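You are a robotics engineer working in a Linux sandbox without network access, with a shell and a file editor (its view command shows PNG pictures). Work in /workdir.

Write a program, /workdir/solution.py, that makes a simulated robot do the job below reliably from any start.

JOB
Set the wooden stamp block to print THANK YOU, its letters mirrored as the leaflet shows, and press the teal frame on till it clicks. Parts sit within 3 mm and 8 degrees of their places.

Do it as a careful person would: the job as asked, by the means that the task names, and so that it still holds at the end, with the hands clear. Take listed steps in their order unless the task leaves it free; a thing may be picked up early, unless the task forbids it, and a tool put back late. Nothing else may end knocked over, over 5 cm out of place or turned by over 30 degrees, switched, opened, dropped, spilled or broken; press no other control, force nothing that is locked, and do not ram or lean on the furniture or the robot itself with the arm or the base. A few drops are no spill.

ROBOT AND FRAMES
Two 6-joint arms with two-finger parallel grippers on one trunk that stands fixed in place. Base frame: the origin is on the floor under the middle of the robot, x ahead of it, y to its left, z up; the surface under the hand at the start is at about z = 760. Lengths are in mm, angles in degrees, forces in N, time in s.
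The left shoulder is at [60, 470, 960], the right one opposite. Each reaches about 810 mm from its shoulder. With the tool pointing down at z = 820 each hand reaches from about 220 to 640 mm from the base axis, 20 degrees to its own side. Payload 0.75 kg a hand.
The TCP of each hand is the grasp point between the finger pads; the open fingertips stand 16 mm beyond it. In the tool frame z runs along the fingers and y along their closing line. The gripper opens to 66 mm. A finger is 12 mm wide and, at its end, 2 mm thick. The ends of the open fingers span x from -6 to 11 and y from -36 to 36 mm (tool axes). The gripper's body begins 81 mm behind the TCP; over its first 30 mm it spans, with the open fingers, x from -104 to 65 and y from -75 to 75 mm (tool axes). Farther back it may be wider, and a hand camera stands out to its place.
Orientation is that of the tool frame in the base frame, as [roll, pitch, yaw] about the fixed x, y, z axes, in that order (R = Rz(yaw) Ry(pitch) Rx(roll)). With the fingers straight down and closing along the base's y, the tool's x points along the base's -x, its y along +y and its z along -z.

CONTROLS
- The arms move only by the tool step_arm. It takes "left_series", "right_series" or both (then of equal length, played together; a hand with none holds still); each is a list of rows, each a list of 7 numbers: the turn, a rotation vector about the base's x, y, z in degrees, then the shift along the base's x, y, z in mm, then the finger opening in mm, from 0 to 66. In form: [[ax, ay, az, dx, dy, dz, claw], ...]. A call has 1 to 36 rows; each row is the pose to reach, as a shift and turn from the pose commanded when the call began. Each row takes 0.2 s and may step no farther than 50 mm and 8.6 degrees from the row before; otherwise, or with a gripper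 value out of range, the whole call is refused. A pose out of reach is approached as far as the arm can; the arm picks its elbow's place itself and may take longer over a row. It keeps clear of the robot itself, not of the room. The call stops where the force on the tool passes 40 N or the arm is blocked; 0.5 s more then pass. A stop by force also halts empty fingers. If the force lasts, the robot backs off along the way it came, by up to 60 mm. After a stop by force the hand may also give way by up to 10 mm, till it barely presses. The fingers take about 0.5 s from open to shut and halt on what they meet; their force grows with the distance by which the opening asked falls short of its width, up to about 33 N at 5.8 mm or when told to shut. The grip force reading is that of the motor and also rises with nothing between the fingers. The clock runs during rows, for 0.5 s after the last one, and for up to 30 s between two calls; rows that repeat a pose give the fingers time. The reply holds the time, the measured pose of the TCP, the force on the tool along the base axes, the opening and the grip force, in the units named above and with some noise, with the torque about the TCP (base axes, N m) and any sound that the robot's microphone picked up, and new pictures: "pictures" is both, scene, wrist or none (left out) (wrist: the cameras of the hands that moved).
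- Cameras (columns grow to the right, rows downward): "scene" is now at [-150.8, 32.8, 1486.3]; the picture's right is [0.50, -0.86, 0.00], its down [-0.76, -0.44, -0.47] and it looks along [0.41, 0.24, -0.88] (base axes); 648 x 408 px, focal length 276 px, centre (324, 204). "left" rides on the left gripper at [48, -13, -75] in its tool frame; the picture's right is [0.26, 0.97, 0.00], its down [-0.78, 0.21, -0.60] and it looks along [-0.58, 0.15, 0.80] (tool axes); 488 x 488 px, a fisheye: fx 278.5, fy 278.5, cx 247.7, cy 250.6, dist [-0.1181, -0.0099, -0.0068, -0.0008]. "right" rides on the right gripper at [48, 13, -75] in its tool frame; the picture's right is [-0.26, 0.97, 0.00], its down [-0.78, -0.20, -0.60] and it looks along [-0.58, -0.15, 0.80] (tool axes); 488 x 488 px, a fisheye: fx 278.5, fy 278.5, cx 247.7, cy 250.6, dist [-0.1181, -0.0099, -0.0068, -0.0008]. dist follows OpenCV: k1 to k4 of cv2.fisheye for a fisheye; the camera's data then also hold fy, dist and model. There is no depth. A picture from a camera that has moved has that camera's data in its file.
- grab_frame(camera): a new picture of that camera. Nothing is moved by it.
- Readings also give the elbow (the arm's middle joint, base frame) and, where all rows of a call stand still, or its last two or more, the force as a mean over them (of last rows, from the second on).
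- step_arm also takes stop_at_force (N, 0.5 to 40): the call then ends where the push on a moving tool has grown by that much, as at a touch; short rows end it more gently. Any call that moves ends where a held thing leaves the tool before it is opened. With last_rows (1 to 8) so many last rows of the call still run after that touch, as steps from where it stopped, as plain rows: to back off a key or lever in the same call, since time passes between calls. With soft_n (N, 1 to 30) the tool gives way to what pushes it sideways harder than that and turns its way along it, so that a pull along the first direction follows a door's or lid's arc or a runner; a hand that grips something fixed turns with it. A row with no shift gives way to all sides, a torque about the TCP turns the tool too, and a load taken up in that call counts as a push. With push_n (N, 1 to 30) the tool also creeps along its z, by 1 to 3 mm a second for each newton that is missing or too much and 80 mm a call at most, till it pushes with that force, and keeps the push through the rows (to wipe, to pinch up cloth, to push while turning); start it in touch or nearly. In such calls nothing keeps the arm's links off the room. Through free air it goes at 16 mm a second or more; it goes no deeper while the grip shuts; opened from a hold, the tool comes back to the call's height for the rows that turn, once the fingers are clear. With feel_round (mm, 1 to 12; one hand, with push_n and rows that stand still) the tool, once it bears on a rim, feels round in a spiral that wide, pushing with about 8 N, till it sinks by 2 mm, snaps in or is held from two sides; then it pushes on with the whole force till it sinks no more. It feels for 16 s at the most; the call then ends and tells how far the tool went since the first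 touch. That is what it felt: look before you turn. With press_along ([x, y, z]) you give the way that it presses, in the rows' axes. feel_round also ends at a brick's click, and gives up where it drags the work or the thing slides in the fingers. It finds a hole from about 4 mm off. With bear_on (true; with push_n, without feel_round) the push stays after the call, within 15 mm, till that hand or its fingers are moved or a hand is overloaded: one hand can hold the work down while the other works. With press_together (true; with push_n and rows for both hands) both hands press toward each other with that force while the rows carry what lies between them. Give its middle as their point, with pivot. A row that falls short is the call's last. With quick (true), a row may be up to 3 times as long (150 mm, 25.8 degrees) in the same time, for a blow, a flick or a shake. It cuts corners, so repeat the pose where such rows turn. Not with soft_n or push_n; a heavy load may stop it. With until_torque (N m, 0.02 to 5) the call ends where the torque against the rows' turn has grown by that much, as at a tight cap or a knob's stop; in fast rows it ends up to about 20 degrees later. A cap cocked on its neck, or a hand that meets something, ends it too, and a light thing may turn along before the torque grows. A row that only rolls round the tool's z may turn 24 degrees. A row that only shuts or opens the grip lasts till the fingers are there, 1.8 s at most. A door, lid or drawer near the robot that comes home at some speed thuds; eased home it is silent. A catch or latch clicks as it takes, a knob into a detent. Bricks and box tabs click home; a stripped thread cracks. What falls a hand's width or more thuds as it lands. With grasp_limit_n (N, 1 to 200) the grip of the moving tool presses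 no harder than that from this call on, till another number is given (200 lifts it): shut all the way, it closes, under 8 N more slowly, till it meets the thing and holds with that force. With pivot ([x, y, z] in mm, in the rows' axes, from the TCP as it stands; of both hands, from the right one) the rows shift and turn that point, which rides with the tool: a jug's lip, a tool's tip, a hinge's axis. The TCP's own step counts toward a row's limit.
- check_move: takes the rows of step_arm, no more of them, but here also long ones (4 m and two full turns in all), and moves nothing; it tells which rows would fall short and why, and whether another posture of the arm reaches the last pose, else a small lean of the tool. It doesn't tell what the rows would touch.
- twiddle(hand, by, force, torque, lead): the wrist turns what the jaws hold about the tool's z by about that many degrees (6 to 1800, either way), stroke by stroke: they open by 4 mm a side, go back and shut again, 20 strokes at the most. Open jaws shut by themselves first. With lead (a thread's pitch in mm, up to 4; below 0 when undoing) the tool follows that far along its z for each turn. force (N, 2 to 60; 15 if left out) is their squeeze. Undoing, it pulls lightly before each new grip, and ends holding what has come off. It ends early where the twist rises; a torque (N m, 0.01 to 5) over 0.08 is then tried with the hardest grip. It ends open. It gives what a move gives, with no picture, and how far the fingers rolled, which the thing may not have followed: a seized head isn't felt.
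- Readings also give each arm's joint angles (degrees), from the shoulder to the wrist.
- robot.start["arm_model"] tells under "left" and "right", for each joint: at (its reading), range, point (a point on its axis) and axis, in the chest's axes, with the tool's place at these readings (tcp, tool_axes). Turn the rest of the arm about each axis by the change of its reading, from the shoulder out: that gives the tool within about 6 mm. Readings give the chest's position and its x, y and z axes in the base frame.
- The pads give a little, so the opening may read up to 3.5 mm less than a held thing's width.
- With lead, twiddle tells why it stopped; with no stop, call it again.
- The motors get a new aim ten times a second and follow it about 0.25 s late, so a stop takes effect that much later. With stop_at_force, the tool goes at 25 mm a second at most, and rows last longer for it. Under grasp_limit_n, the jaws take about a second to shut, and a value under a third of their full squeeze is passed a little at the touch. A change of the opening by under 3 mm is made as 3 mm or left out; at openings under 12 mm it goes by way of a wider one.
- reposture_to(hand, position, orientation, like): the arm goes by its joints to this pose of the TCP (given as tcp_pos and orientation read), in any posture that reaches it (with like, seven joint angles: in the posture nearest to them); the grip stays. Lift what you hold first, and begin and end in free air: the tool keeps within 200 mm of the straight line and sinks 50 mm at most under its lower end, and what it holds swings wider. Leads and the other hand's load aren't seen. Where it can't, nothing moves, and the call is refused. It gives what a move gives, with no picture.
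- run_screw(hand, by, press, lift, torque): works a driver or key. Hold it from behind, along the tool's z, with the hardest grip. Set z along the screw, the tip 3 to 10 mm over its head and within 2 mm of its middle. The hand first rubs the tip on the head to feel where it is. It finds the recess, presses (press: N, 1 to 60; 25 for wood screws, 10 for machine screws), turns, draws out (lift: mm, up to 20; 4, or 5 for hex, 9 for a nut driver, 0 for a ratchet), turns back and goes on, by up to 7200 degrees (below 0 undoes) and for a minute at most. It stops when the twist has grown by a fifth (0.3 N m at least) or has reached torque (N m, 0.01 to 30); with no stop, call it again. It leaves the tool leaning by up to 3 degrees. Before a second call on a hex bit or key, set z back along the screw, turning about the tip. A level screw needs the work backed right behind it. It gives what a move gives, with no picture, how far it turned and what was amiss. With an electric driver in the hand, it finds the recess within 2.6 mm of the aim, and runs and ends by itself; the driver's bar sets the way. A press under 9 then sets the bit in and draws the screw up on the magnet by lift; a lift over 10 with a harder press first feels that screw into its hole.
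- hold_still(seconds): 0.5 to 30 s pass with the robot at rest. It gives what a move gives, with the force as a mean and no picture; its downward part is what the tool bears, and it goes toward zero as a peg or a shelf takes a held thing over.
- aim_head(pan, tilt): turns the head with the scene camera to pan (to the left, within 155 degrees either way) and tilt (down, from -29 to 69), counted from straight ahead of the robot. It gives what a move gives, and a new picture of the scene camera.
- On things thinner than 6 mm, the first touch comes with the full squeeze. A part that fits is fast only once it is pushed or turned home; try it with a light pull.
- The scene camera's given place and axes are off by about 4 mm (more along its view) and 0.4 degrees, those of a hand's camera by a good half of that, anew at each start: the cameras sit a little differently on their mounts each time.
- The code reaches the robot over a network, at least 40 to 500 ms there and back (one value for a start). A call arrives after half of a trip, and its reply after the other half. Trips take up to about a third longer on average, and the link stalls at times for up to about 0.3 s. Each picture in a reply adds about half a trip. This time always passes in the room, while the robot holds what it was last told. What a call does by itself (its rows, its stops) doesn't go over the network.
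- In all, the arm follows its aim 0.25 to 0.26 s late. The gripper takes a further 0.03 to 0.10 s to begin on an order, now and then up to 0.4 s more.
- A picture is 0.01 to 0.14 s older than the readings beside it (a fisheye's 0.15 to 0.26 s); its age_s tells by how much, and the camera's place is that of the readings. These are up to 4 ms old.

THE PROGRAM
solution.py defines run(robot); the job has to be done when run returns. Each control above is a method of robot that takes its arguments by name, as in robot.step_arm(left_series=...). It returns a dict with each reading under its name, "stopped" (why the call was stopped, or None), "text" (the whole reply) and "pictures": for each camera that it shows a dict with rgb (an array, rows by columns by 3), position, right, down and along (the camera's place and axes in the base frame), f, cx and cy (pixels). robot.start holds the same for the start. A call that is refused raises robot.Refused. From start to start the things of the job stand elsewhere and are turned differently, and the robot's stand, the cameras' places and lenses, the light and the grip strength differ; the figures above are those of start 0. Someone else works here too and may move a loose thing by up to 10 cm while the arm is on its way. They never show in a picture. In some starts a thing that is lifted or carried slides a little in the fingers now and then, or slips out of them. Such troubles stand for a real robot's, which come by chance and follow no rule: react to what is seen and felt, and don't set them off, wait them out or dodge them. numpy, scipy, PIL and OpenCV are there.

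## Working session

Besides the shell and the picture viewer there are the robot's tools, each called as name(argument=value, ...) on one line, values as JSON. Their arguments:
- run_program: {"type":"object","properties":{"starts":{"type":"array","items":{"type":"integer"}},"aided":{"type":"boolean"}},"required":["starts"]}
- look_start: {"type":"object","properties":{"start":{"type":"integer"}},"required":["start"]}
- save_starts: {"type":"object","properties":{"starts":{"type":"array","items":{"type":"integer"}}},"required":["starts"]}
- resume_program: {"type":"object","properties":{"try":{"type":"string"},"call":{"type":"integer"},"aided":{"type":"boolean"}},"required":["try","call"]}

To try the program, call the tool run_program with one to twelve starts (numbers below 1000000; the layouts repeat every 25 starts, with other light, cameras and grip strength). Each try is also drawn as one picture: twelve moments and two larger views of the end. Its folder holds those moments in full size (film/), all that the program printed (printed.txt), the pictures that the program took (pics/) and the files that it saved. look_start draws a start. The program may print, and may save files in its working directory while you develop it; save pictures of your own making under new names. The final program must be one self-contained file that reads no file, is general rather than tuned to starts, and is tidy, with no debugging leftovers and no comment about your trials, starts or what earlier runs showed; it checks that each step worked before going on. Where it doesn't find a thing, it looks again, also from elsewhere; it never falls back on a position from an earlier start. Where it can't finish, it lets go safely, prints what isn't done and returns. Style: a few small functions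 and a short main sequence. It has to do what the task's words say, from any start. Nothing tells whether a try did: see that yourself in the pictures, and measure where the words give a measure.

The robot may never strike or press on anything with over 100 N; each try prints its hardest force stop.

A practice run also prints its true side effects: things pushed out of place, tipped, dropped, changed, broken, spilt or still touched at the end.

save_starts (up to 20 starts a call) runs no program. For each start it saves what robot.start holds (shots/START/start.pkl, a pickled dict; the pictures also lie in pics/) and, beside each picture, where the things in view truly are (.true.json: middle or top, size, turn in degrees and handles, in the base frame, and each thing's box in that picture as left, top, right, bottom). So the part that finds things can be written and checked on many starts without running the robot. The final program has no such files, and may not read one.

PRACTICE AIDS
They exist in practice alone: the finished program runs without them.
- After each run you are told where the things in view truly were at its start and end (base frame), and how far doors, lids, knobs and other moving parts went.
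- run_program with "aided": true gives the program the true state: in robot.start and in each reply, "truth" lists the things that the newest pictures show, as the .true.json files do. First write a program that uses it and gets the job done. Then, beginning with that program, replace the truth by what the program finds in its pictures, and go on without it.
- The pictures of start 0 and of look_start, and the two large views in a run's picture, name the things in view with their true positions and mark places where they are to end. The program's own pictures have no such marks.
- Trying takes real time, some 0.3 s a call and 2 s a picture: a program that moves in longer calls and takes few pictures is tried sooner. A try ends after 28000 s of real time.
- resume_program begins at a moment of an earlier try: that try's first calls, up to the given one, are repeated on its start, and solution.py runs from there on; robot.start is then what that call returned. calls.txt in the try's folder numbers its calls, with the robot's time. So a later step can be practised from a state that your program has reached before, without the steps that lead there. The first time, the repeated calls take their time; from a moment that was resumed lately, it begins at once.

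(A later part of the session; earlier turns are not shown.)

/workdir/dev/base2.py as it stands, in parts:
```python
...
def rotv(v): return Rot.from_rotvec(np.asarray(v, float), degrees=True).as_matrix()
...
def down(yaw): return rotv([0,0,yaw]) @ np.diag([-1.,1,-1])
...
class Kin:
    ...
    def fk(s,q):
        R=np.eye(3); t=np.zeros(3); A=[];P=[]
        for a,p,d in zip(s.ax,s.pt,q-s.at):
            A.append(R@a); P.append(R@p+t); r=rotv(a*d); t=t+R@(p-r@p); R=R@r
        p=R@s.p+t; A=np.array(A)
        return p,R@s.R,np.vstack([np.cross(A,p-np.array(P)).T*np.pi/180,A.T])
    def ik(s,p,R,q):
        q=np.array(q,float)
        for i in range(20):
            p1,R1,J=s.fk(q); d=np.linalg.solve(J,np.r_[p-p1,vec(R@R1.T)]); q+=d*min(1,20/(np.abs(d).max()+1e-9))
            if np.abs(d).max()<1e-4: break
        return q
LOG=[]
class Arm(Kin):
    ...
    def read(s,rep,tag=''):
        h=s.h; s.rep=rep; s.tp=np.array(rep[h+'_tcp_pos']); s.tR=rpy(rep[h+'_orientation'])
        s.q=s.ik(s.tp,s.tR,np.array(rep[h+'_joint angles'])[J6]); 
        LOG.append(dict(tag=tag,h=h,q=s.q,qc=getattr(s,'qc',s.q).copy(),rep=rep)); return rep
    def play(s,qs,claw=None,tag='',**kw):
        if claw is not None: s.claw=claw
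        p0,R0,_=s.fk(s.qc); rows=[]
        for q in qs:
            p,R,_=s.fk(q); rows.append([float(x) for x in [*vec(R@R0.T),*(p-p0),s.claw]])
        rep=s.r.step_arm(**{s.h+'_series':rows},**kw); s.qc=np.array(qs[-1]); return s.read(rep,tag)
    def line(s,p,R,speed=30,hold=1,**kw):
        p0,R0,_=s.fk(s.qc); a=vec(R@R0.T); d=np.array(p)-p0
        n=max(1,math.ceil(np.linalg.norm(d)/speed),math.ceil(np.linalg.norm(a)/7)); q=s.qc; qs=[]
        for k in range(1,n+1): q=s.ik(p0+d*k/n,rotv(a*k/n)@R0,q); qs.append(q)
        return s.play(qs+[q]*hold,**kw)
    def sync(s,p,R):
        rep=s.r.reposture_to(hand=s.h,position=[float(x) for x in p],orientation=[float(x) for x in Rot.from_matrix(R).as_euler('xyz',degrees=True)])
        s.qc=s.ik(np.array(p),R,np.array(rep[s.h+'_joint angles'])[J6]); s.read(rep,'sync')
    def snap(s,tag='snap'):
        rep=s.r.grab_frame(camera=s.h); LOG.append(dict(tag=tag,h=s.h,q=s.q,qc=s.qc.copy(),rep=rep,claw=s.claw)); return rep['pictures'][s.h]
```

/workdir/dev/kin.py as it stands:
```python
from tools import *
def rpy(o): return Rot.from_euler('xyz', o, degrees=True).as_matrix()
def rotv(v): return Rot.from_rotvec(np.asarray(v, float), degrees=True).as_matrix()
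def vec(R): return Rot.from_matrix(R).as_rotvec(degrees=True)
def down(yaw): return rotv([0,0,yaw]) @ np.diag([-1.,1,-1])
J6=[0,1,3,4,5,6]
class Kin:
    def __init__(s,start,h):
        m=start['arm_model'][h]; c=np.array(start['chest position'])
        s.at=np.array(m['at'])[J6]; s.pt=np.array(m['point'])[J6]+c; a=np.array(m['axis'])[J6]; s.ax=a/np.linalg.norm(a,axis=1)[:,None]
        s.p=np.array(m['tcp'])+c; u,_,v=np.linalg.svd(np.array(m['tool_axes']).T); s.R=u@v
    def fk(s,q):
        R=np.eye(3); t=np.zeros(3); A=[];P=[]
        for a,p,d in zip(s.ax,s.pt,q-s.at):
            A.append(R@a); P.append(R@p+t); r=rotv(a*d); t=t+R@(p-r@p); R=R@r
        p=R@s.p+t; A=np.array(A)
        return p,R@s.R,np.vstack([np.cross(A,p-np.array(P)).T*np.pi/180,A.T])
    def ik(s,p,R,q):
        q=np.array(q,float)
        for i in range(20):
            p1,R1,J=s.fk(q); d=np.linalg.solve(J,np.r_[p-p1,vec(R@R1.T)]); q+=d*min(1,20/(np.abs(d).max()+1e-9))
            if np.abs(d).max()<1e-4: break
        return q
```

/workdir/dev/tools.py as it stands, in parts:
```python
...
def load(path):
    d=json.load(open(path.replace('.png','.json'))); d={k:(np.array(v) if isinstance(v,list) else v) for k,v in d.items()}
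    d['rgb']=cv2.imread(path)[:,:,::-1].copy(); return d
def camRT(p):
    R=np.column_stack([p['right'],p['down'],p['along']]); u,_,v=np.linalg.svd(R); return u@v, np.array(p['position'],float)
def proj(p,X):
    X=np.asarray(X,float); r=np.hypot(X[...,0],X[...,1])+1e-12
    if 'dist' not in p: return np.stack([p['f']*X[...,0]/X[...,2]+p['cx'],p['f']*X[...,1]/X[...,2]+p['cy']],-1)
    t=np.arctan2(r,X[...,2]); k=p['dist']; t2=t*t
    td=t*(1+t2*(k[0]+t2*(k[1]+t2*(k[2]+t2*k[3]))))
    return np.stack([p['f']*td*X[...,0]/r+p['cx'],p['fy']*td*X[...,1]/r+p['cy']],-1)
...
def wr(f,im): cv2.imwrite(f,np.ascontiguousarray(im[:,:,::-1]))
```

```bash
cd /workdir; cat > /tmp/t.py <<'EOF'
import sys; sys.path.insert(0,'/workdir/dev')
from kin import *
L=pickle.load(open('runs/007_start0/log.pkl','rb'))
for m in 'AC':
    S=[l for l in L if l['tag']==m][1:]; q0=np.mean([l['qc'] for l in S],0)
    for l in S: print(m,l['qc']-q0,'q',l['q']-q0,'e',l['qc']-l['q'],l['rep']['left_wrist_force'])
L=pickle.load(open('runs/006_start0/log.pkl','rb'))
S=[l for l in L if l['tag']=='j1'][:16]
for l in S: print(l['qc']-S[0]['qc'],l['q']-S[0]['q'])
S=[l for l in L if l['tag']=='j5'][:12]
for l in S: print(l['qc']-S[0]['qc'],l['q']-S[0]['q'],l['rep']['left_moment'],l['rep']['left_wrist_force'])
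EOF
python3 /tmp/t.py
```

```text
A [ 0.04 -0.32  0.39  0.   -0.06  0.04] q [ 0.14 -1.2   0.52 -0.2   0.21  0.12] e [-0.1   0.87 -0.14  0.2  -0.27 -0.08] [3.8, -2.3, 4.5]
A [-0.05 -0.02  0.02 -0.   -0.   -0.05] q [ 0.15 -0.95  0.88 -0.26 -0.3   0.15] e [-0.19  0.93 -0.85  0.26  0.3  -0.2 ] [4.9, -4.5, 4.7]
A [-0.12  0.18 -0.06 -0.   -0.11 -0.12] q [ 0.06 -0.94  0.74 -0.24 -0.41  0.15] e [-0.18  1.11 -0.81  0.24  0.3  -0.27] [2.2, -3.0, 5.6]
A [ 0.06  0.23 -0.52 -0.    0.29  0.06] q [ 0.04 -0.44 -0.06 -0.22  0.26  0.13] e [ 0.02  0.67 -0.45  0.22  0.03 -0.07] [5.0, -2.5, 4.4]
A [-0.   -0.21  0.37  0.   -0.16 -0.  ] q [ 0.07 -0.75  0.47 -0.31 -0.01  0.2 ] e [-0.07  0.54 -0.11  0.31 -0.14 -0.2 ] [5.5, -3.9, 5.2]
A [ 0.07  0.06  0.14  0.   -0.2   0.07] q [ 0.07 -0.75  0.63 -0.28 -0.04  0.19] e [-0.    0.8  -0.49  0.28 -0.16 -0.11] [5.9, -3.8, 3.8]
A [ 0.05 -0.19  0.29  0.   -0.09  0.05] q [ 0.07 -1.04  0.95 -0.26 -0.29  0.17] e [-0.02  0.84 -0.66  0.26  0.19 -0.12] [4.7, -3.8, 4.6]
A [ 0.03 -0.01 -0.22 -0.    0.23  0.03] q [ 0.12 -0.74  0.41 -0.26 -0.05  0.22] e [-0.09  0.73 -0.64  0.26  0.28 -0.19] [5.2, -3.3, 5.3]
A [-0.1   0.1  -0.25 -0.    0.15 -0.1 ] q [ 0.1  -0.82  0.28 -0.26  0.16  0.2 ] e [-0.2   0.92 -0.53  0.26 -0.01 -0.3 ] [1.4, -2.2, 4.5]
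A [ 0.01  0.18 -0.14  0.   -0.04  0.01] q [ 0.11 -0.62  0.38 -0.29 -0.28  0.22] e [-0.09  0.8  -0.52  0.29  0.24 -0.21] [4.0, -3.2, 5.6]
C [ 0.09 -0.18  0.23  0.   -0.05  0.09] q [ 0.33 -1.17  1.22 -0.28 -0.79  0.33] e [-0.23  0.99 -0.99  0.28  0.75 -0.24] [-7.9, 5.5, 2.3]
C [-0.03 -0.07  0.25  0.   -0.17 -0.03] q [ 0.19 -1.02  1.   -0.28 -0.72  0.4 ] e [-0.22  0.95 -0.76  0.28  0.55 -0.43] [-5.7, 4.6, 2.9]
C [ 0.04 -0.08  0.01 -0.    0.07  0.04] q [ 0.28 -1.3   0.94 -0.11 -0.64  0.42] e [-0.24  1.22 -0.92  0.11  0.7  -0.38] [2.0, -1.5, 5.5]
C [-0.01  0.19 -0.37 -0.    0.17 -0.01] q [ 0.26 -0.79  0.34 -0.24 -0.15  0.46] e [-0.28  0.99 -0.71  0.24  0.32 -0.47] [-3.6, 1.8, 3.3]
C [ 0.05  0.01 -0.05  0.    0.04  0.05] q [ 0.3  -1.15  0.95 -0.07 -0.65  0.13] e [-0.25  1.16 -0.99  0.07  0.69 -0.08] [-4.1, 2.8, 2.9]
C [ 0.02 -0.06  0.12  0.   -0.06  0.02] q [ 0.25 -1.23  0.89 -0.07 -0.52  0.37] e [-0.23  1.17 -0.77  0.07  0.47 -0.35] [1.6, -2.8, 5.5]
C [ 0.06  0.29 -0.53 -0.    0.24  0.06] q [ 0.4  -0.7   0.24 -0.22 -0.36  0.59] e [-0.34  0.99 -0.76  0.22  0.6  -0.52] [-1.8, 1.3, 3.2]
C [-0.12  0.19  0.01  0.   -0.2  -0.12] q [ 0.22 -1.01  1.05 -0.31 -0.91  0.35] e [-0.34  1.2  -1.03  0.31  0.71 -0.47] [-2.3, -0.1, 3.2]
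C [-0.11 -0.02 -0.08 -0.    0.1  -0.11] q [-0.01 -1.21  0.6  -0.22 -0.21  0.17] e [-0.1   1.19 -0.67  0.22  0.31 -0.28] [1.5, -1.5, 5.0]
C [ 0.01 -0.26  0.38  0.   -0.13  0.01] q [ 0.25 -1.43  1.19 -0.26 -0.72  0.35] e [-0.24  1.17 -0.8   0.26  0.6  -0.34] [-0.3, -1.1, 4.9]
[0. 0. 0. 0. 0. 0.] [0. 0. 0. 0. 0. 0.]
[0.   0.25 0.   0.   0.   0.  ] [-0.18  0.05 -0.02  0.07  0.05 -0.21]
[0.  0.5 0.  0.  0.  0. ] [-0.2   0.24 -0.09  0.13  0.14 -0.26]
[0.   0.75 0.   0.   0.   0.  ] [-0.19  0.51 -0.1   0.19  0.1  -0.28]
[0. 1. 0. 0. 0. 0.] [-0.19  1.   -0.2   0.19  0.49 -0.3 ]
[0.   1.25 0.   0.   0.   0.  ] [-0.2   1.08 -0.2   0.19  0.41 -0.31]
[0. 1. 0. 0. 0. 0.] [-0.21  1.07 -0.18  0.19  0.4  -0.32]
[0.   0.75 0.   0.   0.   0.  ] [-0.22  1.1  -0.23  0.18  0.42 -0.33]
[0.  0.5 0.  0.  0.  0. ] [-0.21  1.16 -0.3   0.13  0.22 -0.29]
[0.   0.25 0.   0.   0.   0.  ] [-0.21  1.14 -0.25  0.13  0.18 -0.29]
[0. 0. 0. 0. 0. 0.] [-0.25  1.12 -0.23  0.2   0.26 -0.36]
[ 0.   -0.25  0.    0.    0.    0.  ] [-0.26  1.16 -0.3   0.02  0.42 -0.28]
[ 0.  -0.5  0.   0.   0.   0. ] [-0.23  1.12 -0.26 -0.04  0.35 -0.12]
[ 0.   -0.75  0.    0.    0.    0.  ] [-0.26  1.08 -0.24  0.04  0.3  -0.19]
[ 0. -1.  0.  0.  0.  0.] [-0.23  1.04 -0.33  0.04  0.43 -0.26]
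[ 0.   -1.25  0.    0.    0.    0.  ] [-0.24  0.97 -0.27 -0.    0.08 -0.24]
[0. 0. 0. 0. 0. 0.] [0. 0. 0. 0. 0. 0.] [0.15, 0.1, 0.0] [0.0, 0.2, 0.4]
[0.  0.  0.  0.  0.  0.2] [-0.01  0.   -0.03 -0.    0.02 -0.01] [0.0, -0.15, 0.0] [-7.8, 5.4, -0.5]
[0.  0.  0.  0.  0.  0.4] [-0.05 -0.01 -0.03  0.1  -0.03  0.21] [0.01, -0.03, -0.05] [-5.5, 4.3, 0.0]
[0.  0.  0.  0.  0.  0.6] [-0.05 -0.06 -0.05  0.1   0.04  0.21] [-0.09, -0.17, -0.02] [-9.3, 7.7, -1.1]
[0.  0.  0.  0.  0.  0.8] [-0.02 -0.07 -0.06  0.03 -0.02  0.56] [0.16, 0.14, -0.05] [-5.0, 3.8, 2.4]
[0. 0. 0. 0. 0. 1.] [-0.02 -0.05 -0.11  0.03  0.02  0.56] [0.18, 0.11, -0.04] [-4.4, 3.5, 0.1]
[0.  0.  0.  0.  0.  0.8] [-0.02 -0.04 -0.15  0.03  0.05  0.57] [0.14, 0.12, -0.04] [-3.7, 3.6, 1.4]
[0.  0.  0.  0.  0.  0.6] [-0.02 -0.01 -0.2   0.03  0.07  0.57] [0.15, 0.11, -0.02] [-0.4, -0.2, 0.2]
[0.  0.  0.  0.  0.  0.4] [-0.09  0.01 -0.2   0.12 -0.02  0.46] [0.18, 0.12, -0.03] [1.7, -1.6, 0.6]
[0.  0.  0.  0.  0.  0.2] [-0.08 -0.   -0.17  0.11 -0.03  0.17] [0.21, 0.16, 0.0] [2.0, -2.8, 0.2]
[0. 0. 0. 0. 0. 0.] [-0.08 -0.   -0.17  0.11 -0.03  0.17] [0.19, 0.18, 0.01] [1.8, -1.4, 0.0]
[ 0.   0.   0.   0.   0.  -0.2] [-0.07 -0.   -0.17  0.1  -0.03 -0.12] [0.2, 0.18, 0.02] [1.4, -1.2, 0.5]
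```

```bash
cd /workdir; sed -n '/^def camRT/,/^def pnp/p' dev/tools.py | head -n -1 > /tmp/cam.py; cat > dev/e5.py <<'EOF'
def red_at(p,guess):
    Rc,tc=camRT(p); g=np.arange(-16,16.1,.5); X,Y=np.meshgrid(g,g)
    W=np.stack([X,Y,X*0],-1)+guess; uv=proj(p,(W-tc)@Rc).astype(np.float32)
    im=cv2.remap(p['rgb'],uv[...,0],uv[...,1],1).astype(float)
    m=(im[...,0]>1.9*im[...,1])&(im[...,0]>70)
    return (W[m].min(0)+W[m].max(0))/2
def settle(a,p,R,n=3,**kw):
    c=np.array(p,float)
    for i in range(n):
        a.line(c,R,**kw); c=c+(p-a.tp)*0.9
def run(robot):
    T={t['name']:t for t in robot.start['truth']}
    l=Arm(robot,'left'); r=Arm(robot,'right')
    try:
        l.line([330,250,900],down(0))
        for n,y in (('u',0),('k',60),('t',-90),('n',90),('y',30),('k',-120)):
            c=np.array(T[f'letter {n} block']['centre']); r.line(c+[0,0,52],down(y)); r.snap('tray')
        c=np.array(T['letter u block']['centre']); r.line(c+[0,0,52],down(90),claw=36)
        g=red_at(r.snap('pre'),c+[0,0,12]); settle(r,g+[0,0,22],down(90)); g=red_at(r.snap('pre'),g)
        settle(r,g+[0,0,4],down(90)); r.snap('pre'); r.play([r.qc]*3,claw=0); r.snap('grip'); print(r.rep['right_opening'],r.rep['right_grasp_force'],r.tp)
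        zg=r.tp[2]
        r.line(g+[0,0,50],down(90)); r.snap('held'); r.line([320,-10,830],down(90)); r.snap('held')
        for z in np.arange(zg+4,zg-16,-3): r.line([320,-10,z],down(90)); print(r.tp,r.rep['right_wrist_force'])
        r.play([r.qc]*3,claw=36); r.snap('rel'); r.line([320,-10,850],down(90)); r.snap('rel'); r.line([330,-250,900],down(0))
        for o in (66,40,20,0): r.play([r.qc]*3,claw=o); r.snap('fing')
        for o in (66,40,20,0): l.play([l.qc]*3,claw=o); l.snap('fing')
        l.line([320,-10,850],down(-90),claw=36); g=red_at(l.snap('pre'),np.array([320,-10,784.])); settle(l,g+[0,0,22],down(-90)); g=red_at(l.snap('pre'),g)
        settle(l,g+[0,0,4],down(-90)); l.snap('pre'); l.play([l.qc]*3,claw=0); l.snap('grip'); print(l.rep['left_opening'],l.rep['left_grasp_force'],l.tp)
        l.line(g+[0,0,70],down(-90)); l.snap('held')
        B=T['wooden stamp block']; c=np.array(B['centre']); y=B['yaw']
        for dx,dy,z in ((42,26.5,830),(42,26.5,820),(0,26.5,820),(-42,26.5,820),(21,-26.5,820),(-21,-26.5,820)):
            settle(l,c*[1,1,0]+rotv([0,0,y])@[dx,dy,z],down(y),n=2); l.snap('over')
    finally: pickle.dump(LOG,open('log.pkl','wb'))
EOF
cat dev/base2.py /tmp/cam.py dev/e5.py > solution.py
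```

```text
(no output)
```

run_program(starts=[0,1], aided=true)

```text
start 0: the program crashed; ended at 76 s after 59 calls; force stops 0; side effects: none; picture: runs/008_start0/film.png
truly, at the start (base frame, mm): wooden stamp block middle [437.0, 171.0, 772.0], turned -90.0 degrees; letter a block middle [470.0, 22.0, 776.0], turned -90.0 degrees; letter h block middle [470.0, -26.0, 776.0], turned -90.0 degrees; letter k block middle [470.0, -74.0, 776.0], turned -90.0 degrees; letter n block middle [470.0, -122.0, 776.0], turned -90.0 degrees; letter o block middle [420.0, 22.0, 776.0], turned -90.0 degrees; letter t block middle [420.0, -26.0, 776.0], turned -90.0 degrees; letter u block middle [420.0, -74.0, 776.0], turned -90.0 degrees; letter y block middle [420.0, -122.0, 776.0], turned -90.0 degrees; teal keeper frame middle [369.0, 420.0, 770.0], turned 148.0 degrees; green type tray middle [445.0, -50.0, 765.0], turned -90.0 degrees; scalloped lunch box front wall middle [363.0, -452.0, 913.0], turned to 71.9 degrees (shut 0.0, open 90.0); scalloped lunch box left front flap middle [457.0, -479.0, 900.0], turned to 82.5 degrees (shut 0.0, open 90.0); scalloped lunch box right front flap middle [272.0, -487.0, 899.0], turned to 82.6 degrees (shut 0.0, open 90.0); rubber stamp middle [605.0, -395.0, 799.0], turned -82.0 degrees; scalloped lunch box middle [365.0, -503.0, 820.0], turned -178.0 degrees
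truly, at the end (base frame, mm): wooden stamp block middle [437.0, 171.0, 772.0], turned -90.0 degrees; letter a block middle [425.0, 28.0, 776.0], turned -89.0 degrees; letter h block middle [409.0, -6.0, 776.0], turned -89.0 degrees; letter k block middle [421.0, -56.0, 776.0], turned -84.0 degrees; letter n block middle [428.0, -116.0, 776.0], turned -90.0 degrees; letter o block middle [375.0, 27.0, 776.0], turned -90.0 degrees; letter t block middle [376.0, -20.0, 776.0], turned -88.0 degrees; letter u block middle [364.0, -69.0, 776.0], turned -84.0 degrees; letter y block middle [379.0, -117.0, 776.0], turned -90.0 degrees; teal keeper frame middle [369.0, 420.0, 770.0], turned 148.0 degrees; green type tray middle [400.0, -45.0, 765.0], turned -90.0 degrees; rubber stamp middle [605.0, -395.0, 799.0], turned -82.0 degrees; scalloped lunch box front wall middle [363.0, -452.0, 913.0], turned to 71.9 degrees (shut 0.0, open 90.0); scalloped lunch box left front flap middle [457.0, -479.0, 900.0], turned to 82.5 degrees (shut 0.0, open 90.0)
truly, parts that move: scalloped lunch box front wall turns from 0 (shut) to 90 (open) degrees: 71.9 at the start, 71.9 to 71.9 on the way, 71.9 at the end; scalloped lunch box left front flap turns from 0 (shut) to 90 (open) degrees: 82.5 at the start, 82.5 to 82.5 on the way, 82.5 at the end; scalloped lunch box right front flap turns from 0 (shut) to 90 (open) degrees: 82.6 at the start, 82.6 to 82.6 on the way, 82.6 at the end; scalloped lunch box left wall turns from 0 (shut) to 90 (open) degrees: 69 at the start, 69 to 69 on the way, 69 at the end; scalloped lunch box right wall turns from 0 (shut) to 90 (open) degrees: 69.4 at the start, 69.4 to 69.4 on the way, 69.4 at the end
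0.0 26.2 [418.7 -88.5 780.7]
[447.3 -51.8 780.3] [0.5, -0.6, 14.6]
[447.5 -51.5 780.2] [-4.4, -7.1, 15.0]
[448.1 -50.7 780.1] [-4.3, -5.5, 16.6]
[448.4 -50.4 780.1] [-13.4, -16.2, 18.5]
[449.4 -49.4 779.9] [-9.9, -10.1, 20.8]
[450.7 -48.1 779.9] [-0.2, -1.3, 23.0]
[451.1 -47.7 779.9] [-16.0, -17.3, 24.6]
Traceback (most recent call last):
  File "solution.py", line 85, in run
    l.line([320,-10,850],down(-90),claw=36); g=red_at(l.snap('pre'),np.array([320,-10,784.])); settle(l,g+[0,0,22],down(-90)); g=red_at(l.snap('pre'),g)
                                               ~~~~~~^^^^^^^^^^^^^^^^^^^^^^^^^^^^^^^^^^^^^^^^
  File "solution.py", line 64, in red_at
    return (W[m].min(0)+W[m].max(0))/2
            ~~~~~~~~^^^
ValueError: zero-size array to reduction operation minimum which has no identity

start 1: the program crashed; ended at 95 s after 59 calls; force stops 0; side effects: none; picture: runs/008_start1/film.png
truly, at the start (base frame, mm): wooden stamp block middle [396.0, 110.0, 772.0], turned -8.0 degrees; letter a block middle [470.0, -28.0, 776.0], turned -90.0 degrees; letter h block middle [470.0, -76.0, 776.0], turned -90.0 degrees; letter k block middle [470.0, -124.0, 776.0], turned -90.0 degrees; letter n block middle [470.0, -172.0, 776.0], turned -90.0 degrees; letter o block middle [420.0, -28.0, 776.0], turned -90.0 degrees; letter t block middle [420.0, -76.0, 776.0], turned -90.0 degrees; letter u block middle [420.0, -124.0, 776.0], turned -90.0 degrees; letter y block middle [420.0, -172.0, 776.0], turned -90.0 degrees; teal keeper frame middle [399.0, 288.0, 770.0], turned -8.0 degrees; scalloped lunch box front wall middle [363.0, -502.0, 913.0], turned to 71.9 degrees (shut 0.0, open 90.0); green type tray middle [445.0, -100.0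, 765.0], turned -90.0 degrees; scalloped lunch box right front flap middle [272.0, -537.0, 899.0], turned to 82.6 degrees (shut 0.0, open 90.0); scalloped lunch box middle [365.0, -553.0, 820.0], turned -178.0 degrees; rubber stamp middle [605.0, -445.0, 799.0], turned -82.0 degrees; scalloped lunch box right wall middle [265.0, -579.0, 845.0], turned to 69.4 degrees (shut 0.0, open 90.0)
truly, at the end (base frame, mm): wooden stamp block middle [396.0, 110.0, 772.0], turned -8.0 degrees; letter a block middle [442.0, -31.0, 776.0], turned -93.0 degrees; letter h block middle [418.0, -53.0, 776.0], turned -89.0 degrees; letter k block middle [466.0, -83.0, 776.0], turned -53.0 degrees; letter n block middle [436.0, -174.0, 776.0], turned -93.0 degrees; letter o block middle [391.0, -28.0, 776.0], turned -92.0 degrees; letter t block middle [390.0, -76.0, 776.0], turned -92.0 degrees; letter u block middle [382.0, -123.0, 776.0], turned -86.0 degrees; letter y block middle [384.0, -172.0, 776.0], turned -93.0 degrees; teal keeper frame middle [399.0, 288.0, 770.0], turned -8.0 degrees; green type tray middle [414.0, -101.0, 765.0], turned -92.0 degrees; rubber stamp middle [605.0, -445.0, 799.0], turned -82.0 degrees; scalloped lunch box front wall middle [363.0, -502.0, 913.0], turned to 71.9 degrees (shut 0.0, open 90.0)
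truly, parts that move: scalloped lunch box front wall turns from 0 (shut) to 90 (open) degrees: 71.9 at the start, 71.9 to 71.9 on the way, 71.9 at the end; scalloped lunch box right front flap turns from 0 (shut) to 90 (open) degrees: 82.6 at the start, 82.6 to 82.6 on the way, 82.6 at the end; scalloped lunch box right wall turns from 0 (shut) to 90 (open) degrees: 69.4 at the start, 69.4 to 69.4 on the way, 69.4 at the end; scalloped lunch box left wall turns from 0 (shut) to 90 (open) degrees: 69 at the start, 69 to 69 on the way, 69 at the end
13.2 32.8 [ 420.8 -126.7  780. ]
[453.3 -85.3 785.7] [3.7, 0.6, 6.7]
[453.1 -85.3 784.5] [7.2, 6.5, 9.0]
[453.5 -84.6 783.4] [3.4, 1.9, 10.2]
[453.9 -84.2 783. ] [-0.9, -0.4, 10.6]
[454.3 -84.  781.2] [-2.2, -3.4, 11.1]
[454.3 -84.3 779.1] [4.1, 3.6, 14.2]
[454.7 -83.9 779. ] [7.0, 4.8, 18.2]
Traceback (most recent call last):
  File "solution.py", line 85, in run
    l.line([320,-10,850],down(-90),claw=36); g=red_at(l.snap('pre'),np.array([320,-10,784.])); settle(l,g+[0,0,22],down(-90)); g=red_at(l.snap('pre'),g)
                                               ~~~~~~^^^^^^^^^^^^^^^^^^^^^^^^^^^^^^^^^^^^^^^^
  File "solution.py", line 64, in red_at
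    return (W[m].min(0)+W[m].max(0))/2
            ~~~~~~~~^^^
ValueError: zero-size array to reduction operation minimum which has no identity
```

```bash
cd /workdir; cat > /tmp/t.py <<'EOF'
import sys; sys.path.insert(0,'/workdir/dev')
from kin import *
L=pickle.load(open('runs/008_start1/log.pkl','rb'))
for l in L[:34]:
    if 'pictures' not in l['rep'] or not l['rep']['pictures']:
        h=l['h']; print(h[0],l['qc'],l['qc']-l['q'],l['rep'][h+'_tcp_pos'],l['rep']['stopped'],[x for x in l['rep']['text'].split('\n') if ':' not in x or 'short' in x])
EOF
python3 /tmp/t.py
```

```text
l [ 39.18   5.89 114.69   0.03  59.45  39.12] [-0.12 -0.57  0.59 -0.1  -0.6  -0.17] [330.1, 248.6, 899.2] None []
r [43.85 37.67 78.69  0.03 63.66 43.79] [-0.12  1.23 -1.66  0.09  0.08  0.04] [414.7, -128.0, 830.9] None []
r [ 40.16  45.05  64.82  -0.02  70.17 -19.88] [ 0.44  0.51 -0.93 -1.16 -0.1   0.64] [467.1, -126.8, 828.3] None []
r [ 47.58  44.39  66.08   0.03  69.49 137.52] [-0.26 -0.29 -0.42  1.19 -0.96 -0.48] [416.9, -81.7, 823.3] None []
r [ 36.02  39.07  76.09  -0.04  64.87 -54.01] [ 0.27 -2.14  0.17 -0.88 -0.66  0.43] [464.4, -175.5, 810.0] None []
r [39.61 32.17 88.8   0.01 59.07  9.56] [ 0.49 -1.33 -0.6  -0.83  0.02  0.92] [415.6, -177.5, 814.6] None []
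r [ 40.16  44.99  64.94   0.01  70.02 160.11] [-0.34 -0.21  0.59  0.93 -1.97 -0.63] [466.7, -126.7, 829.0] None []
r [ 43.88  37.69  78.67  -0.04  63.67 313.85] [  3.24  -7.65  13.83   0.77  -8.05 138.6 ] [464.2, -126.7, 825.4] None ['right hand out of reach, approached as far as the arm can: row 3 (row 3: joint 6 at its end (1 is at the shoulder); short by 3.0 mm and 6.0 degrees)']
r [ 43.54  39.92  78.35  -0.04  61.77 313.51] [  3.1   -6.51  13.34   0.74  -8.3  138.25] [467.0, -126.6, 814.3] None []
r [ 46.93  35.97  86.69  -0.04  57.38 316.9 ] [  5.68 -10.55  16.84   0.07  -9.91 141.55] [447.3, -130.9, 790.6] None ['right hand out of reach, approached as far as the arm can: row 2 (row 2: joint 6 at its end (1 is at the shoulder); short by 20.0 mm and 1.0 degrees)']
r [ 49.31  32.67  88.87  -0.04  58.48 319.28] [  7.22 -11.42  16.85  -0.51  -8.8  143.92] [436.9, -127.7, 802.5] None ['right hand out of reach, approached as far as the arm can: row 1 (row 1: joint 6 at its end (1 is at the shoulder); short by 11.0 mm and 1.0 degrees)']
r [ 44.32  40.99  80.25  -0.04  58.79 314.29] [  6.01  -9.33  19.86  -0.78 -11.25 143.18] [487.7, -129.1, 799.8] None []
r [ 50.48  35.58  92.39  -0.04  52.07 320.46] [  8.08  -8.22  14.92  -0.58  -8.26 145.37] [429.3, -130.6, 779.9] None []
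r [ 52.21  34.15  92.51  -0.04  53.37 322.19] [  9.33  -9.57  14.95  -0.99  -7.56 146.92] [423.8, -128.3, 780.2] None ['right hand out of reach, approached as far as the arm can: row 1 (row 1: joint 6 at its end (1 is at the shoulder); short by 11.0 mm and 1.0 degrees)']
r [ 52.21  34.15  92.51  -0.04  53.37 322.19] [  9.01  -9.47  14.69  -1.12  -7.52 146.65] [420.8, -126.7, 780.0] None []
r [ 44.32  36.6   78.56  -0.04  64.87 314.29] [  7.1  -12.19  21.09  -1.   -10.51 144.45] [493.9, -136.4, 829.2] None []
r [ 60.53  43.17  67.99  -0.03  68.89 330.5 ] [ 16.97  -5.87  10.74  -1.76  -6.53 155.31] [452.9, -88.3, 828.0] None ['right hand out of reach, approached as far as the arm can: row 3 (row 3: joint 6 at its end (1 is at the shoulder); short by 21.0 mm and 1.0 degrees)']
r [ 60.53  47.32  69.58  -0.03  63.13 330.5 ] [ 16.74  -5.52  11.26  -1.73  -7.08 155.23] [453.3, -85.3, 785.7] None []
r [ 60.53  47.62  69.63  -0.03  62.79 330.5 ] [ 16.73  -5.3   11.21  -1.74  -7.25 155.12] [453.1, -85.3, 784.5] None []
r [ 60.53  47.93  69.67  -0.03  62.44 330.5 ] [ 16.71  -4.95  10.94  -1.77  -6.93 155.14] [453.5, -84.6, 783.4] None []
```

```bash
cd /workdir; python3 - <<'EOF'
s=open('dev/base2.py').read()
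a=s.index("    def line("); b=s.index("    def sync(")
s=s[:a]+'''    def line(s,p,R,speed=30,hold=1,**kw):
        q1=s.ik(np.array(p,float),R,s.qc); q1[5]=(q1[5]+180)%360-180; assert abs(q1[5])<174,q1
        p0=s.fk(s.qc)[0]; d=np.array(p)-p0
        n=max(1,math.ceil(np.linalg.norm(d)/speed),math.ceil(np.abs(q1-s.qc)[[0,3,4,5]].sum()/7)); qs=[]
        for k in range(1,n+1):
            q=s.qc+(q1-s.qc)*k/n; qs.append(s.ik(p0+d*k/n,s.fk(q)[1],q))
        qs+=[q1]*hold
        for i in range(0,len(qs),36): rep=s.play(qs[i:i+36],**kw)
        return rep
'''+s[b:]
open('dev/base2.py','w').write(s)
EOF
cat dev/base2.py /tmp/cam.py dev/e5.py > solution.py
```

```text
(no output)
```

run_program(starts=[0,1], aided=true)

```text
start 0: the program ran to its end; ended at 117 s after 89 calls; force stops 0; side effects: stamp u is still touched; picture: runs/009_start0/film.png
truly, at the start (base frame, mm): wooden stamp block middle [437.0, 171.0, 772.0], turned -90.0 degrees; letter a block middle [470.0, 22.0, 776.0], turned -90.0 degrees; letter h block middle [470.0, -26.0, 776.0], turned -90.0 degrees; letter k block middle [470.0, -74.0, 776.0], turned -90.0 degrees; letter n block middle [470.0, -122.0, 776.0], turned -90.0 degrees; letter o block middle [420.0, 22.0, 776.0], turned -90.0 degrees; letter t block middle [420.0, -26.0, 776.0], turned -90.0 degrees; letter u block middle [420.0, -74.0, 776.0], turned -90.0 degrees; letter y block middle [420.0, -122.0, 776.0], turned -90.0 degrees; teal keeper frame middle [369.0, 420.0, 770.0], turned 148.0 degrees; green type tray middle [445.0, -50.0, 765.0], turned -90.0 degrees; scalloped lunch box front wall middle [363.0, -452.0, 913.0], turned to 71.9 degrees (shut 0.0, open 90.0); scalloped lunch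 box left front flap middle [457.0, -479.0, 900.0], turned to 82.5 degrees (shut 0.0, open 90.0); scalloped lunch box right front flap middle [272.0, -487.0, 899.0], turned to 82.6 degrees (shut 0.0, open 90.0); rubber stamp middle [605.0, -395.0, 799.0], turned -82.0 degrees; scalloped lunch box middle [365.0, -503.0, 820.0], turned -178.0 degrees
truly, at the end (base frame, mm): wooden stamp block middle [437.0, 178.0, 772.0], turned -87.0 degrees; letter a block middle [470.0, 22.0, 776.0], turned -90.0 degrees; letter h block middle [470.0, -26.0, 776.0], turned -90.0 degrees; letter k block middle [470.0, -74.0, 776.0], turned -90.0 degrees; letter n block middle [470.0, -122.0, 776.0], turned -90.0 degrees; letter o block middle [420.0, 22.0, 776.0], turned -90.0 degrees; letter t block middle [420.0, -26.0, 776.0], turned -90.0 degrees; letter u block middle [408.0, 192.0, 804.0], turned -89.0 degrees; letter y block middle [420.0, -122.0, 776.0], turned -90.0 degrees; teal keeper frame middle [369.0, 420.0, 770.0], turned 148.0 degrees; scalloped lunch box front wall middle [363.0, -452.0, 913.0], turned to 71.9 degrees (shut 0.0, open 90.0); scalloped lunch box right front flap middle [272.0, -487.0, 899.0], turned to 82.6 degrees (shut 0.0, open 90.0); green type tray middle [445.0, -50.0, 765.0], turned -90.0 degrees; scalloped lunch box middle [365.0, -503.0, 820.0], turned -178.0 degrees; scalloped lunch box right wall middle [265.0, -529.0, 845.0], turned to 69.4 degrees (shut 0.0, open 90.0); scalloped lunch box left wall middle [468.0, -521.0, 845.0], turned to 69.0 degrees (shut 0.0, open 90.0)
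truly, parts that move: scalloped lunch box front wall turns from 0 (shut) to 90 (open) degrees: 71.9 at the start, 71.9 to 71.9 on the way, 71.9 at the end; scalloped lunch box left front flap turns from 0 (shut) to 90 (open) degrees: 82.5 at the start, 82.5 to 82.5 on the way, 82.5 at the end; scalloped lunch box right front flap turns from 0 (shut) to 90 (open) degrees: 82.6 at the start, 82.6 to 82.6 on the way, 82.6 at the end; scalloped lunch box left wall turns from 0 (shut) to 90 (open) degrees: 69 at the start, 69 to 69 on the way, 69 at the end; scalloped lunch box right wall turns from 0 (shut) to 90 (open) degrees: 69.4 at the start, 69.4 to 69.4 on the way, 69.4 at the end
14.4 33.5 [420.4 -80.  789.3]
[319.7 -12.3 799.4] [1.0, 1.1, 4.4]
[319.7 -11.9 796.1] [1.0, -0.1, 4.6]
[319.6 -12.2 793.8] [0.0, 0.7, 4.3]
[319.6 -11.8 791. ] [0.9, 1.3, 4.0]
[319.7 -12.  787.5] [-0.1, 0.0, 5.0]
[319.7 -11.5 784.9] [1.2, 1.3, 7.3]
[319.8 -11.4 784.9] [-1.1, -3.8, 11.6]
14.4 33.5 [311.   -4.7 785.4]

start 1: the program ran to its end; ended at 147 s after 89 calls; force stops 0; side effects: stamp u is still touched; picture: runs/009_start1/film.png
truly, at the start (base frame, mm): wooden stamp block middle [396.0, 110.0, 772.0], turned -8.0 degrees; letter a block middle [470.0, -28.0, 776.0], turned -90.0 degrees; letter h block middle [470.0, -76.0, 776.0], turned -90.0 degrees; letter k block middle [470.0, -124.0, 776.0], turned -90.0 degrees; letter n block middle [470.0, -172.0, 776.0], turned -90.0 degrees; letter o block middle [420.0, -28.0, 776.0], turned -90.0 degrees; letter t block middle [420.0, -76.0, 776.0], turned -90.0 degrees; letter u block middle [420.0, -124.0, 776.0], turned -90.0 degrees; letter y block middle [420.0, -172.0, 776.0], turned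 -90.0 degrees; teal keeper frame middle [399.0, 288.0, 770.0], turned -8.0 degrees; scalloped lunch box front wall middle [363.0, -502.0, 913.0], turned to 71.9 degrees (shut 0.0, open 90.0); green type tray middle [445.0, -100.0, 765.0], turned -90.0 degrees; scalloped lunch box right front flap middle [272.0, -537.0, 899.0], turned to 82.6 degrees (shut 0.0, open 90.0); scalloped lunch box middle [365.0, -553.0, 820.0], turned -178.0 degrees; rubber stamp middle [605.0, -445.0, 799.0], turned -82.0 degrees; scalloped lunch box right wall middle [265.0, -579.0, 845.0], turned to 69.4 degrees (shut 0.0, open 90.0)
truly, at the end (base frame, mm): wooden stamp block middle [389.0, 111.0, 772.0], turned -8.0 degrees; letter a block middle [468.0, -30.0, 776.0], turned -90.0 degrees; letter h block middle [468.0, -78.0, 776.0], turned -90.0 degrees; letter k block middle [468.0, -126.0, 776.0], turned -90.0 degrees; letter n block middle [468.0, -174.0, 776.0], turned -90.0 degrees; letter o block middle [418.0, -30.0, 776.0], turned -90.0 degrees; letter t block middle [418.0, -78.0, 776.0], turned -90.0 degrees; letter u block middle [365.0, 88.0, 798.0], turned -5.0 degrees; letter y block middle [418.0, -174.0, 776.0], turned -90.0 degrees; teal keeper frame middle [399.0, 288.0, 770.0], turned -8.0 degrees; green type tray middle [443.0, -102.0, 765.0], turned -90.0 degrees; scalloped lunch box front wall middle [363.0, -502.0, 913.0], turned to 71.9 degrees (shut 0.0, open 90.0); scalloped lunch box right front flap middle [272.0, -537.0, 899.0], turned to 82.6 degrees (shut 0.0, open 90.0); scalloped lunch box left front flap middle [456.0, -529.0, 900.0], turned to 82.5 degrees (shut 0.0, open 90.0); scalloped lunch box middle [365.0, -553.0, 820.0], turned -178.0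 degrees; scalloped lunch box right wall middle [265.0, -579.0, 845.0], turned to 69.4 degrees (shut 0.0, open 90.0)
truly, parts that move: scalloped lunch box front wall turns from 0 (shut) to 90 (open) degrees: 71.9 at the start, 71.9 to 71.9 on the way, 71.9 at the end; scalloped lunch box right front flap turns from 0 (shut) to 90 (open) degrees: 82.6 at the start, 82.6 to 82.6 on the way, 82.6 at the end; scalloped lunch box right wall turns from 0 (shut) to 90 (open) degrees: 69.4 at the start, 69.4 to 69.4 on the way, 69.4 at the end; scalloped lunch box left wall turns from 0 (shut) to 90 (open) degrees: 69 at the start, 69 to 69 on the way, 69 at the end; scalloped lunch box left front flap turns from 0 (shut) to 90 (open) degrees: 82.5 at the start, 82.5 to 82.5 on the way, 82.5 at the end
14.4 32.6 [ 419.6 -123.5  789.4]
[320.6 -10.5 797.7] [3.0, 2.6, 5.5]
[320.3 -10.8 795.1] [2.0, 3.8, 5.5]
[319.9 -11.3 791.1] [1.4, 1.1, 5.0]
[320.  -11.4 788.8] [-0.3, 1.6, 6.1]
[319.6 -11.1 785.9] [1.1, 0.7, 4.6]
[320.2 -11.  784.9] [4.1, 6.6, 10.6]
[320.4 -10.7 784.8] [4.4, 7.0, 12.4]
14.4 33.3 [322.4 -10.5 787.1]
```

```bash
cd /workdir; cat > /tmp/t.py <<'EOF'
import sys; sys.path.insert(0,'/workdir/dev')
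from kin import *
ims=[]
for run,sel in (('009_start0',[8,9,10,12,23,24,25,26,28,29]),('009_start1',[24,25,26,28,29])):
    L=[l for l in pickle.load(open(f'runs/{run}/log.pkl','rb')) if l['rep'].get('pictures') and 'claw' in l]
    print([(i,l['tag'],l['h'][0]) for i,l in enumerate(L)])
    for i in sel:
        im=L[i]['rep']['pictures'][L[i]['h']]['rgb'][120:300,160:340]
        im=cv2.resize(im,None,fx=2.2,fy=2.2,interpolation=cv2.INTER_CUBIC); cv2.putText(im,f'{i} {L[i]["tag"]}',(5,20),0,.6,(255,255,0),2); ims.append(im)
wr('/tmp/a.png',np.vstack([np.hstack(ims[i:i+5]) for i in range(0,15,5)]))
EOF
python3 /tmp/t.py
```

```text
[(0, 'tray', 'r'), (1, 'tray', 'r'), (2, 'tray', 'r'), (3, 'tray', 'r'), (4, 'tray', 'r'), (5, 'tray', 'r'), (6, 'pre', 'r'), (7, 'pre', 'r'), (8, 'pre', 'r'), (9, 'grip', 'r'), (10, 'held', 'r'), (11, 'held', 'r'), (12, 'rel', 'r'), (13, 'rel', 'r'), (14, 'fing', 'r'), (15, 'fing', 'r'), (16, 'fing', 'r'), (17, 'fing', 'r'), (18, 'fing', 'l'), (19, 'fing', 'l'), (20, 'fing', 'l'), (21, 'fing', 'l'), (22, 'pre', 'l'), (23, 'pre', 'l'), (24, 'pre', 'l'), (25, 'grip', 'l'), (26, 'held', 'l'), (27, 'over', 'l'), (28, 'over', 'l'), (29, 'over', 'l'), (30, 'over', 'l'), (31, 'over', 'l'), (32, 'over', 'l')]
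[(0, 'tray', 'r'), (1, 'tray', 'r'), (2, 'tray', 'r'), (3, 'tray', 'r'), (4, 'tray', 'r'), (5, 'tray', 'r'), (6, 'pre', 'r'), (7, 'pre', 'r'), (8, 'pre', 'r'), (9, 'grip', 'r'), (10, 'held', 'r'), (11, 'held', 'r'), (12, 'rel', 'r'), (13, 'rel', 'r'), (14, 'fing', 'r'), (15, 'fing', 'r'), (16, 'fing', 'r'), (17, 'fing', 'r'), (18, 'fing', 'l'), (19, 'fing', 'l'), (20, 'fing', 'l'), (21, 'fing', 'l'), (22, 'pre', 'l'), (23, 'pre', 'l'), (24, 'pre', 'l'), (25, 'grip', 'l'), (26, 'held', 'l'), (27, 'over', 'l'), (28, 'over', 'l'), (29, 'over', 'l'), (30, 'over', 'l'), (31, 'over', 'l'), (32, 'over', 'l')]
```

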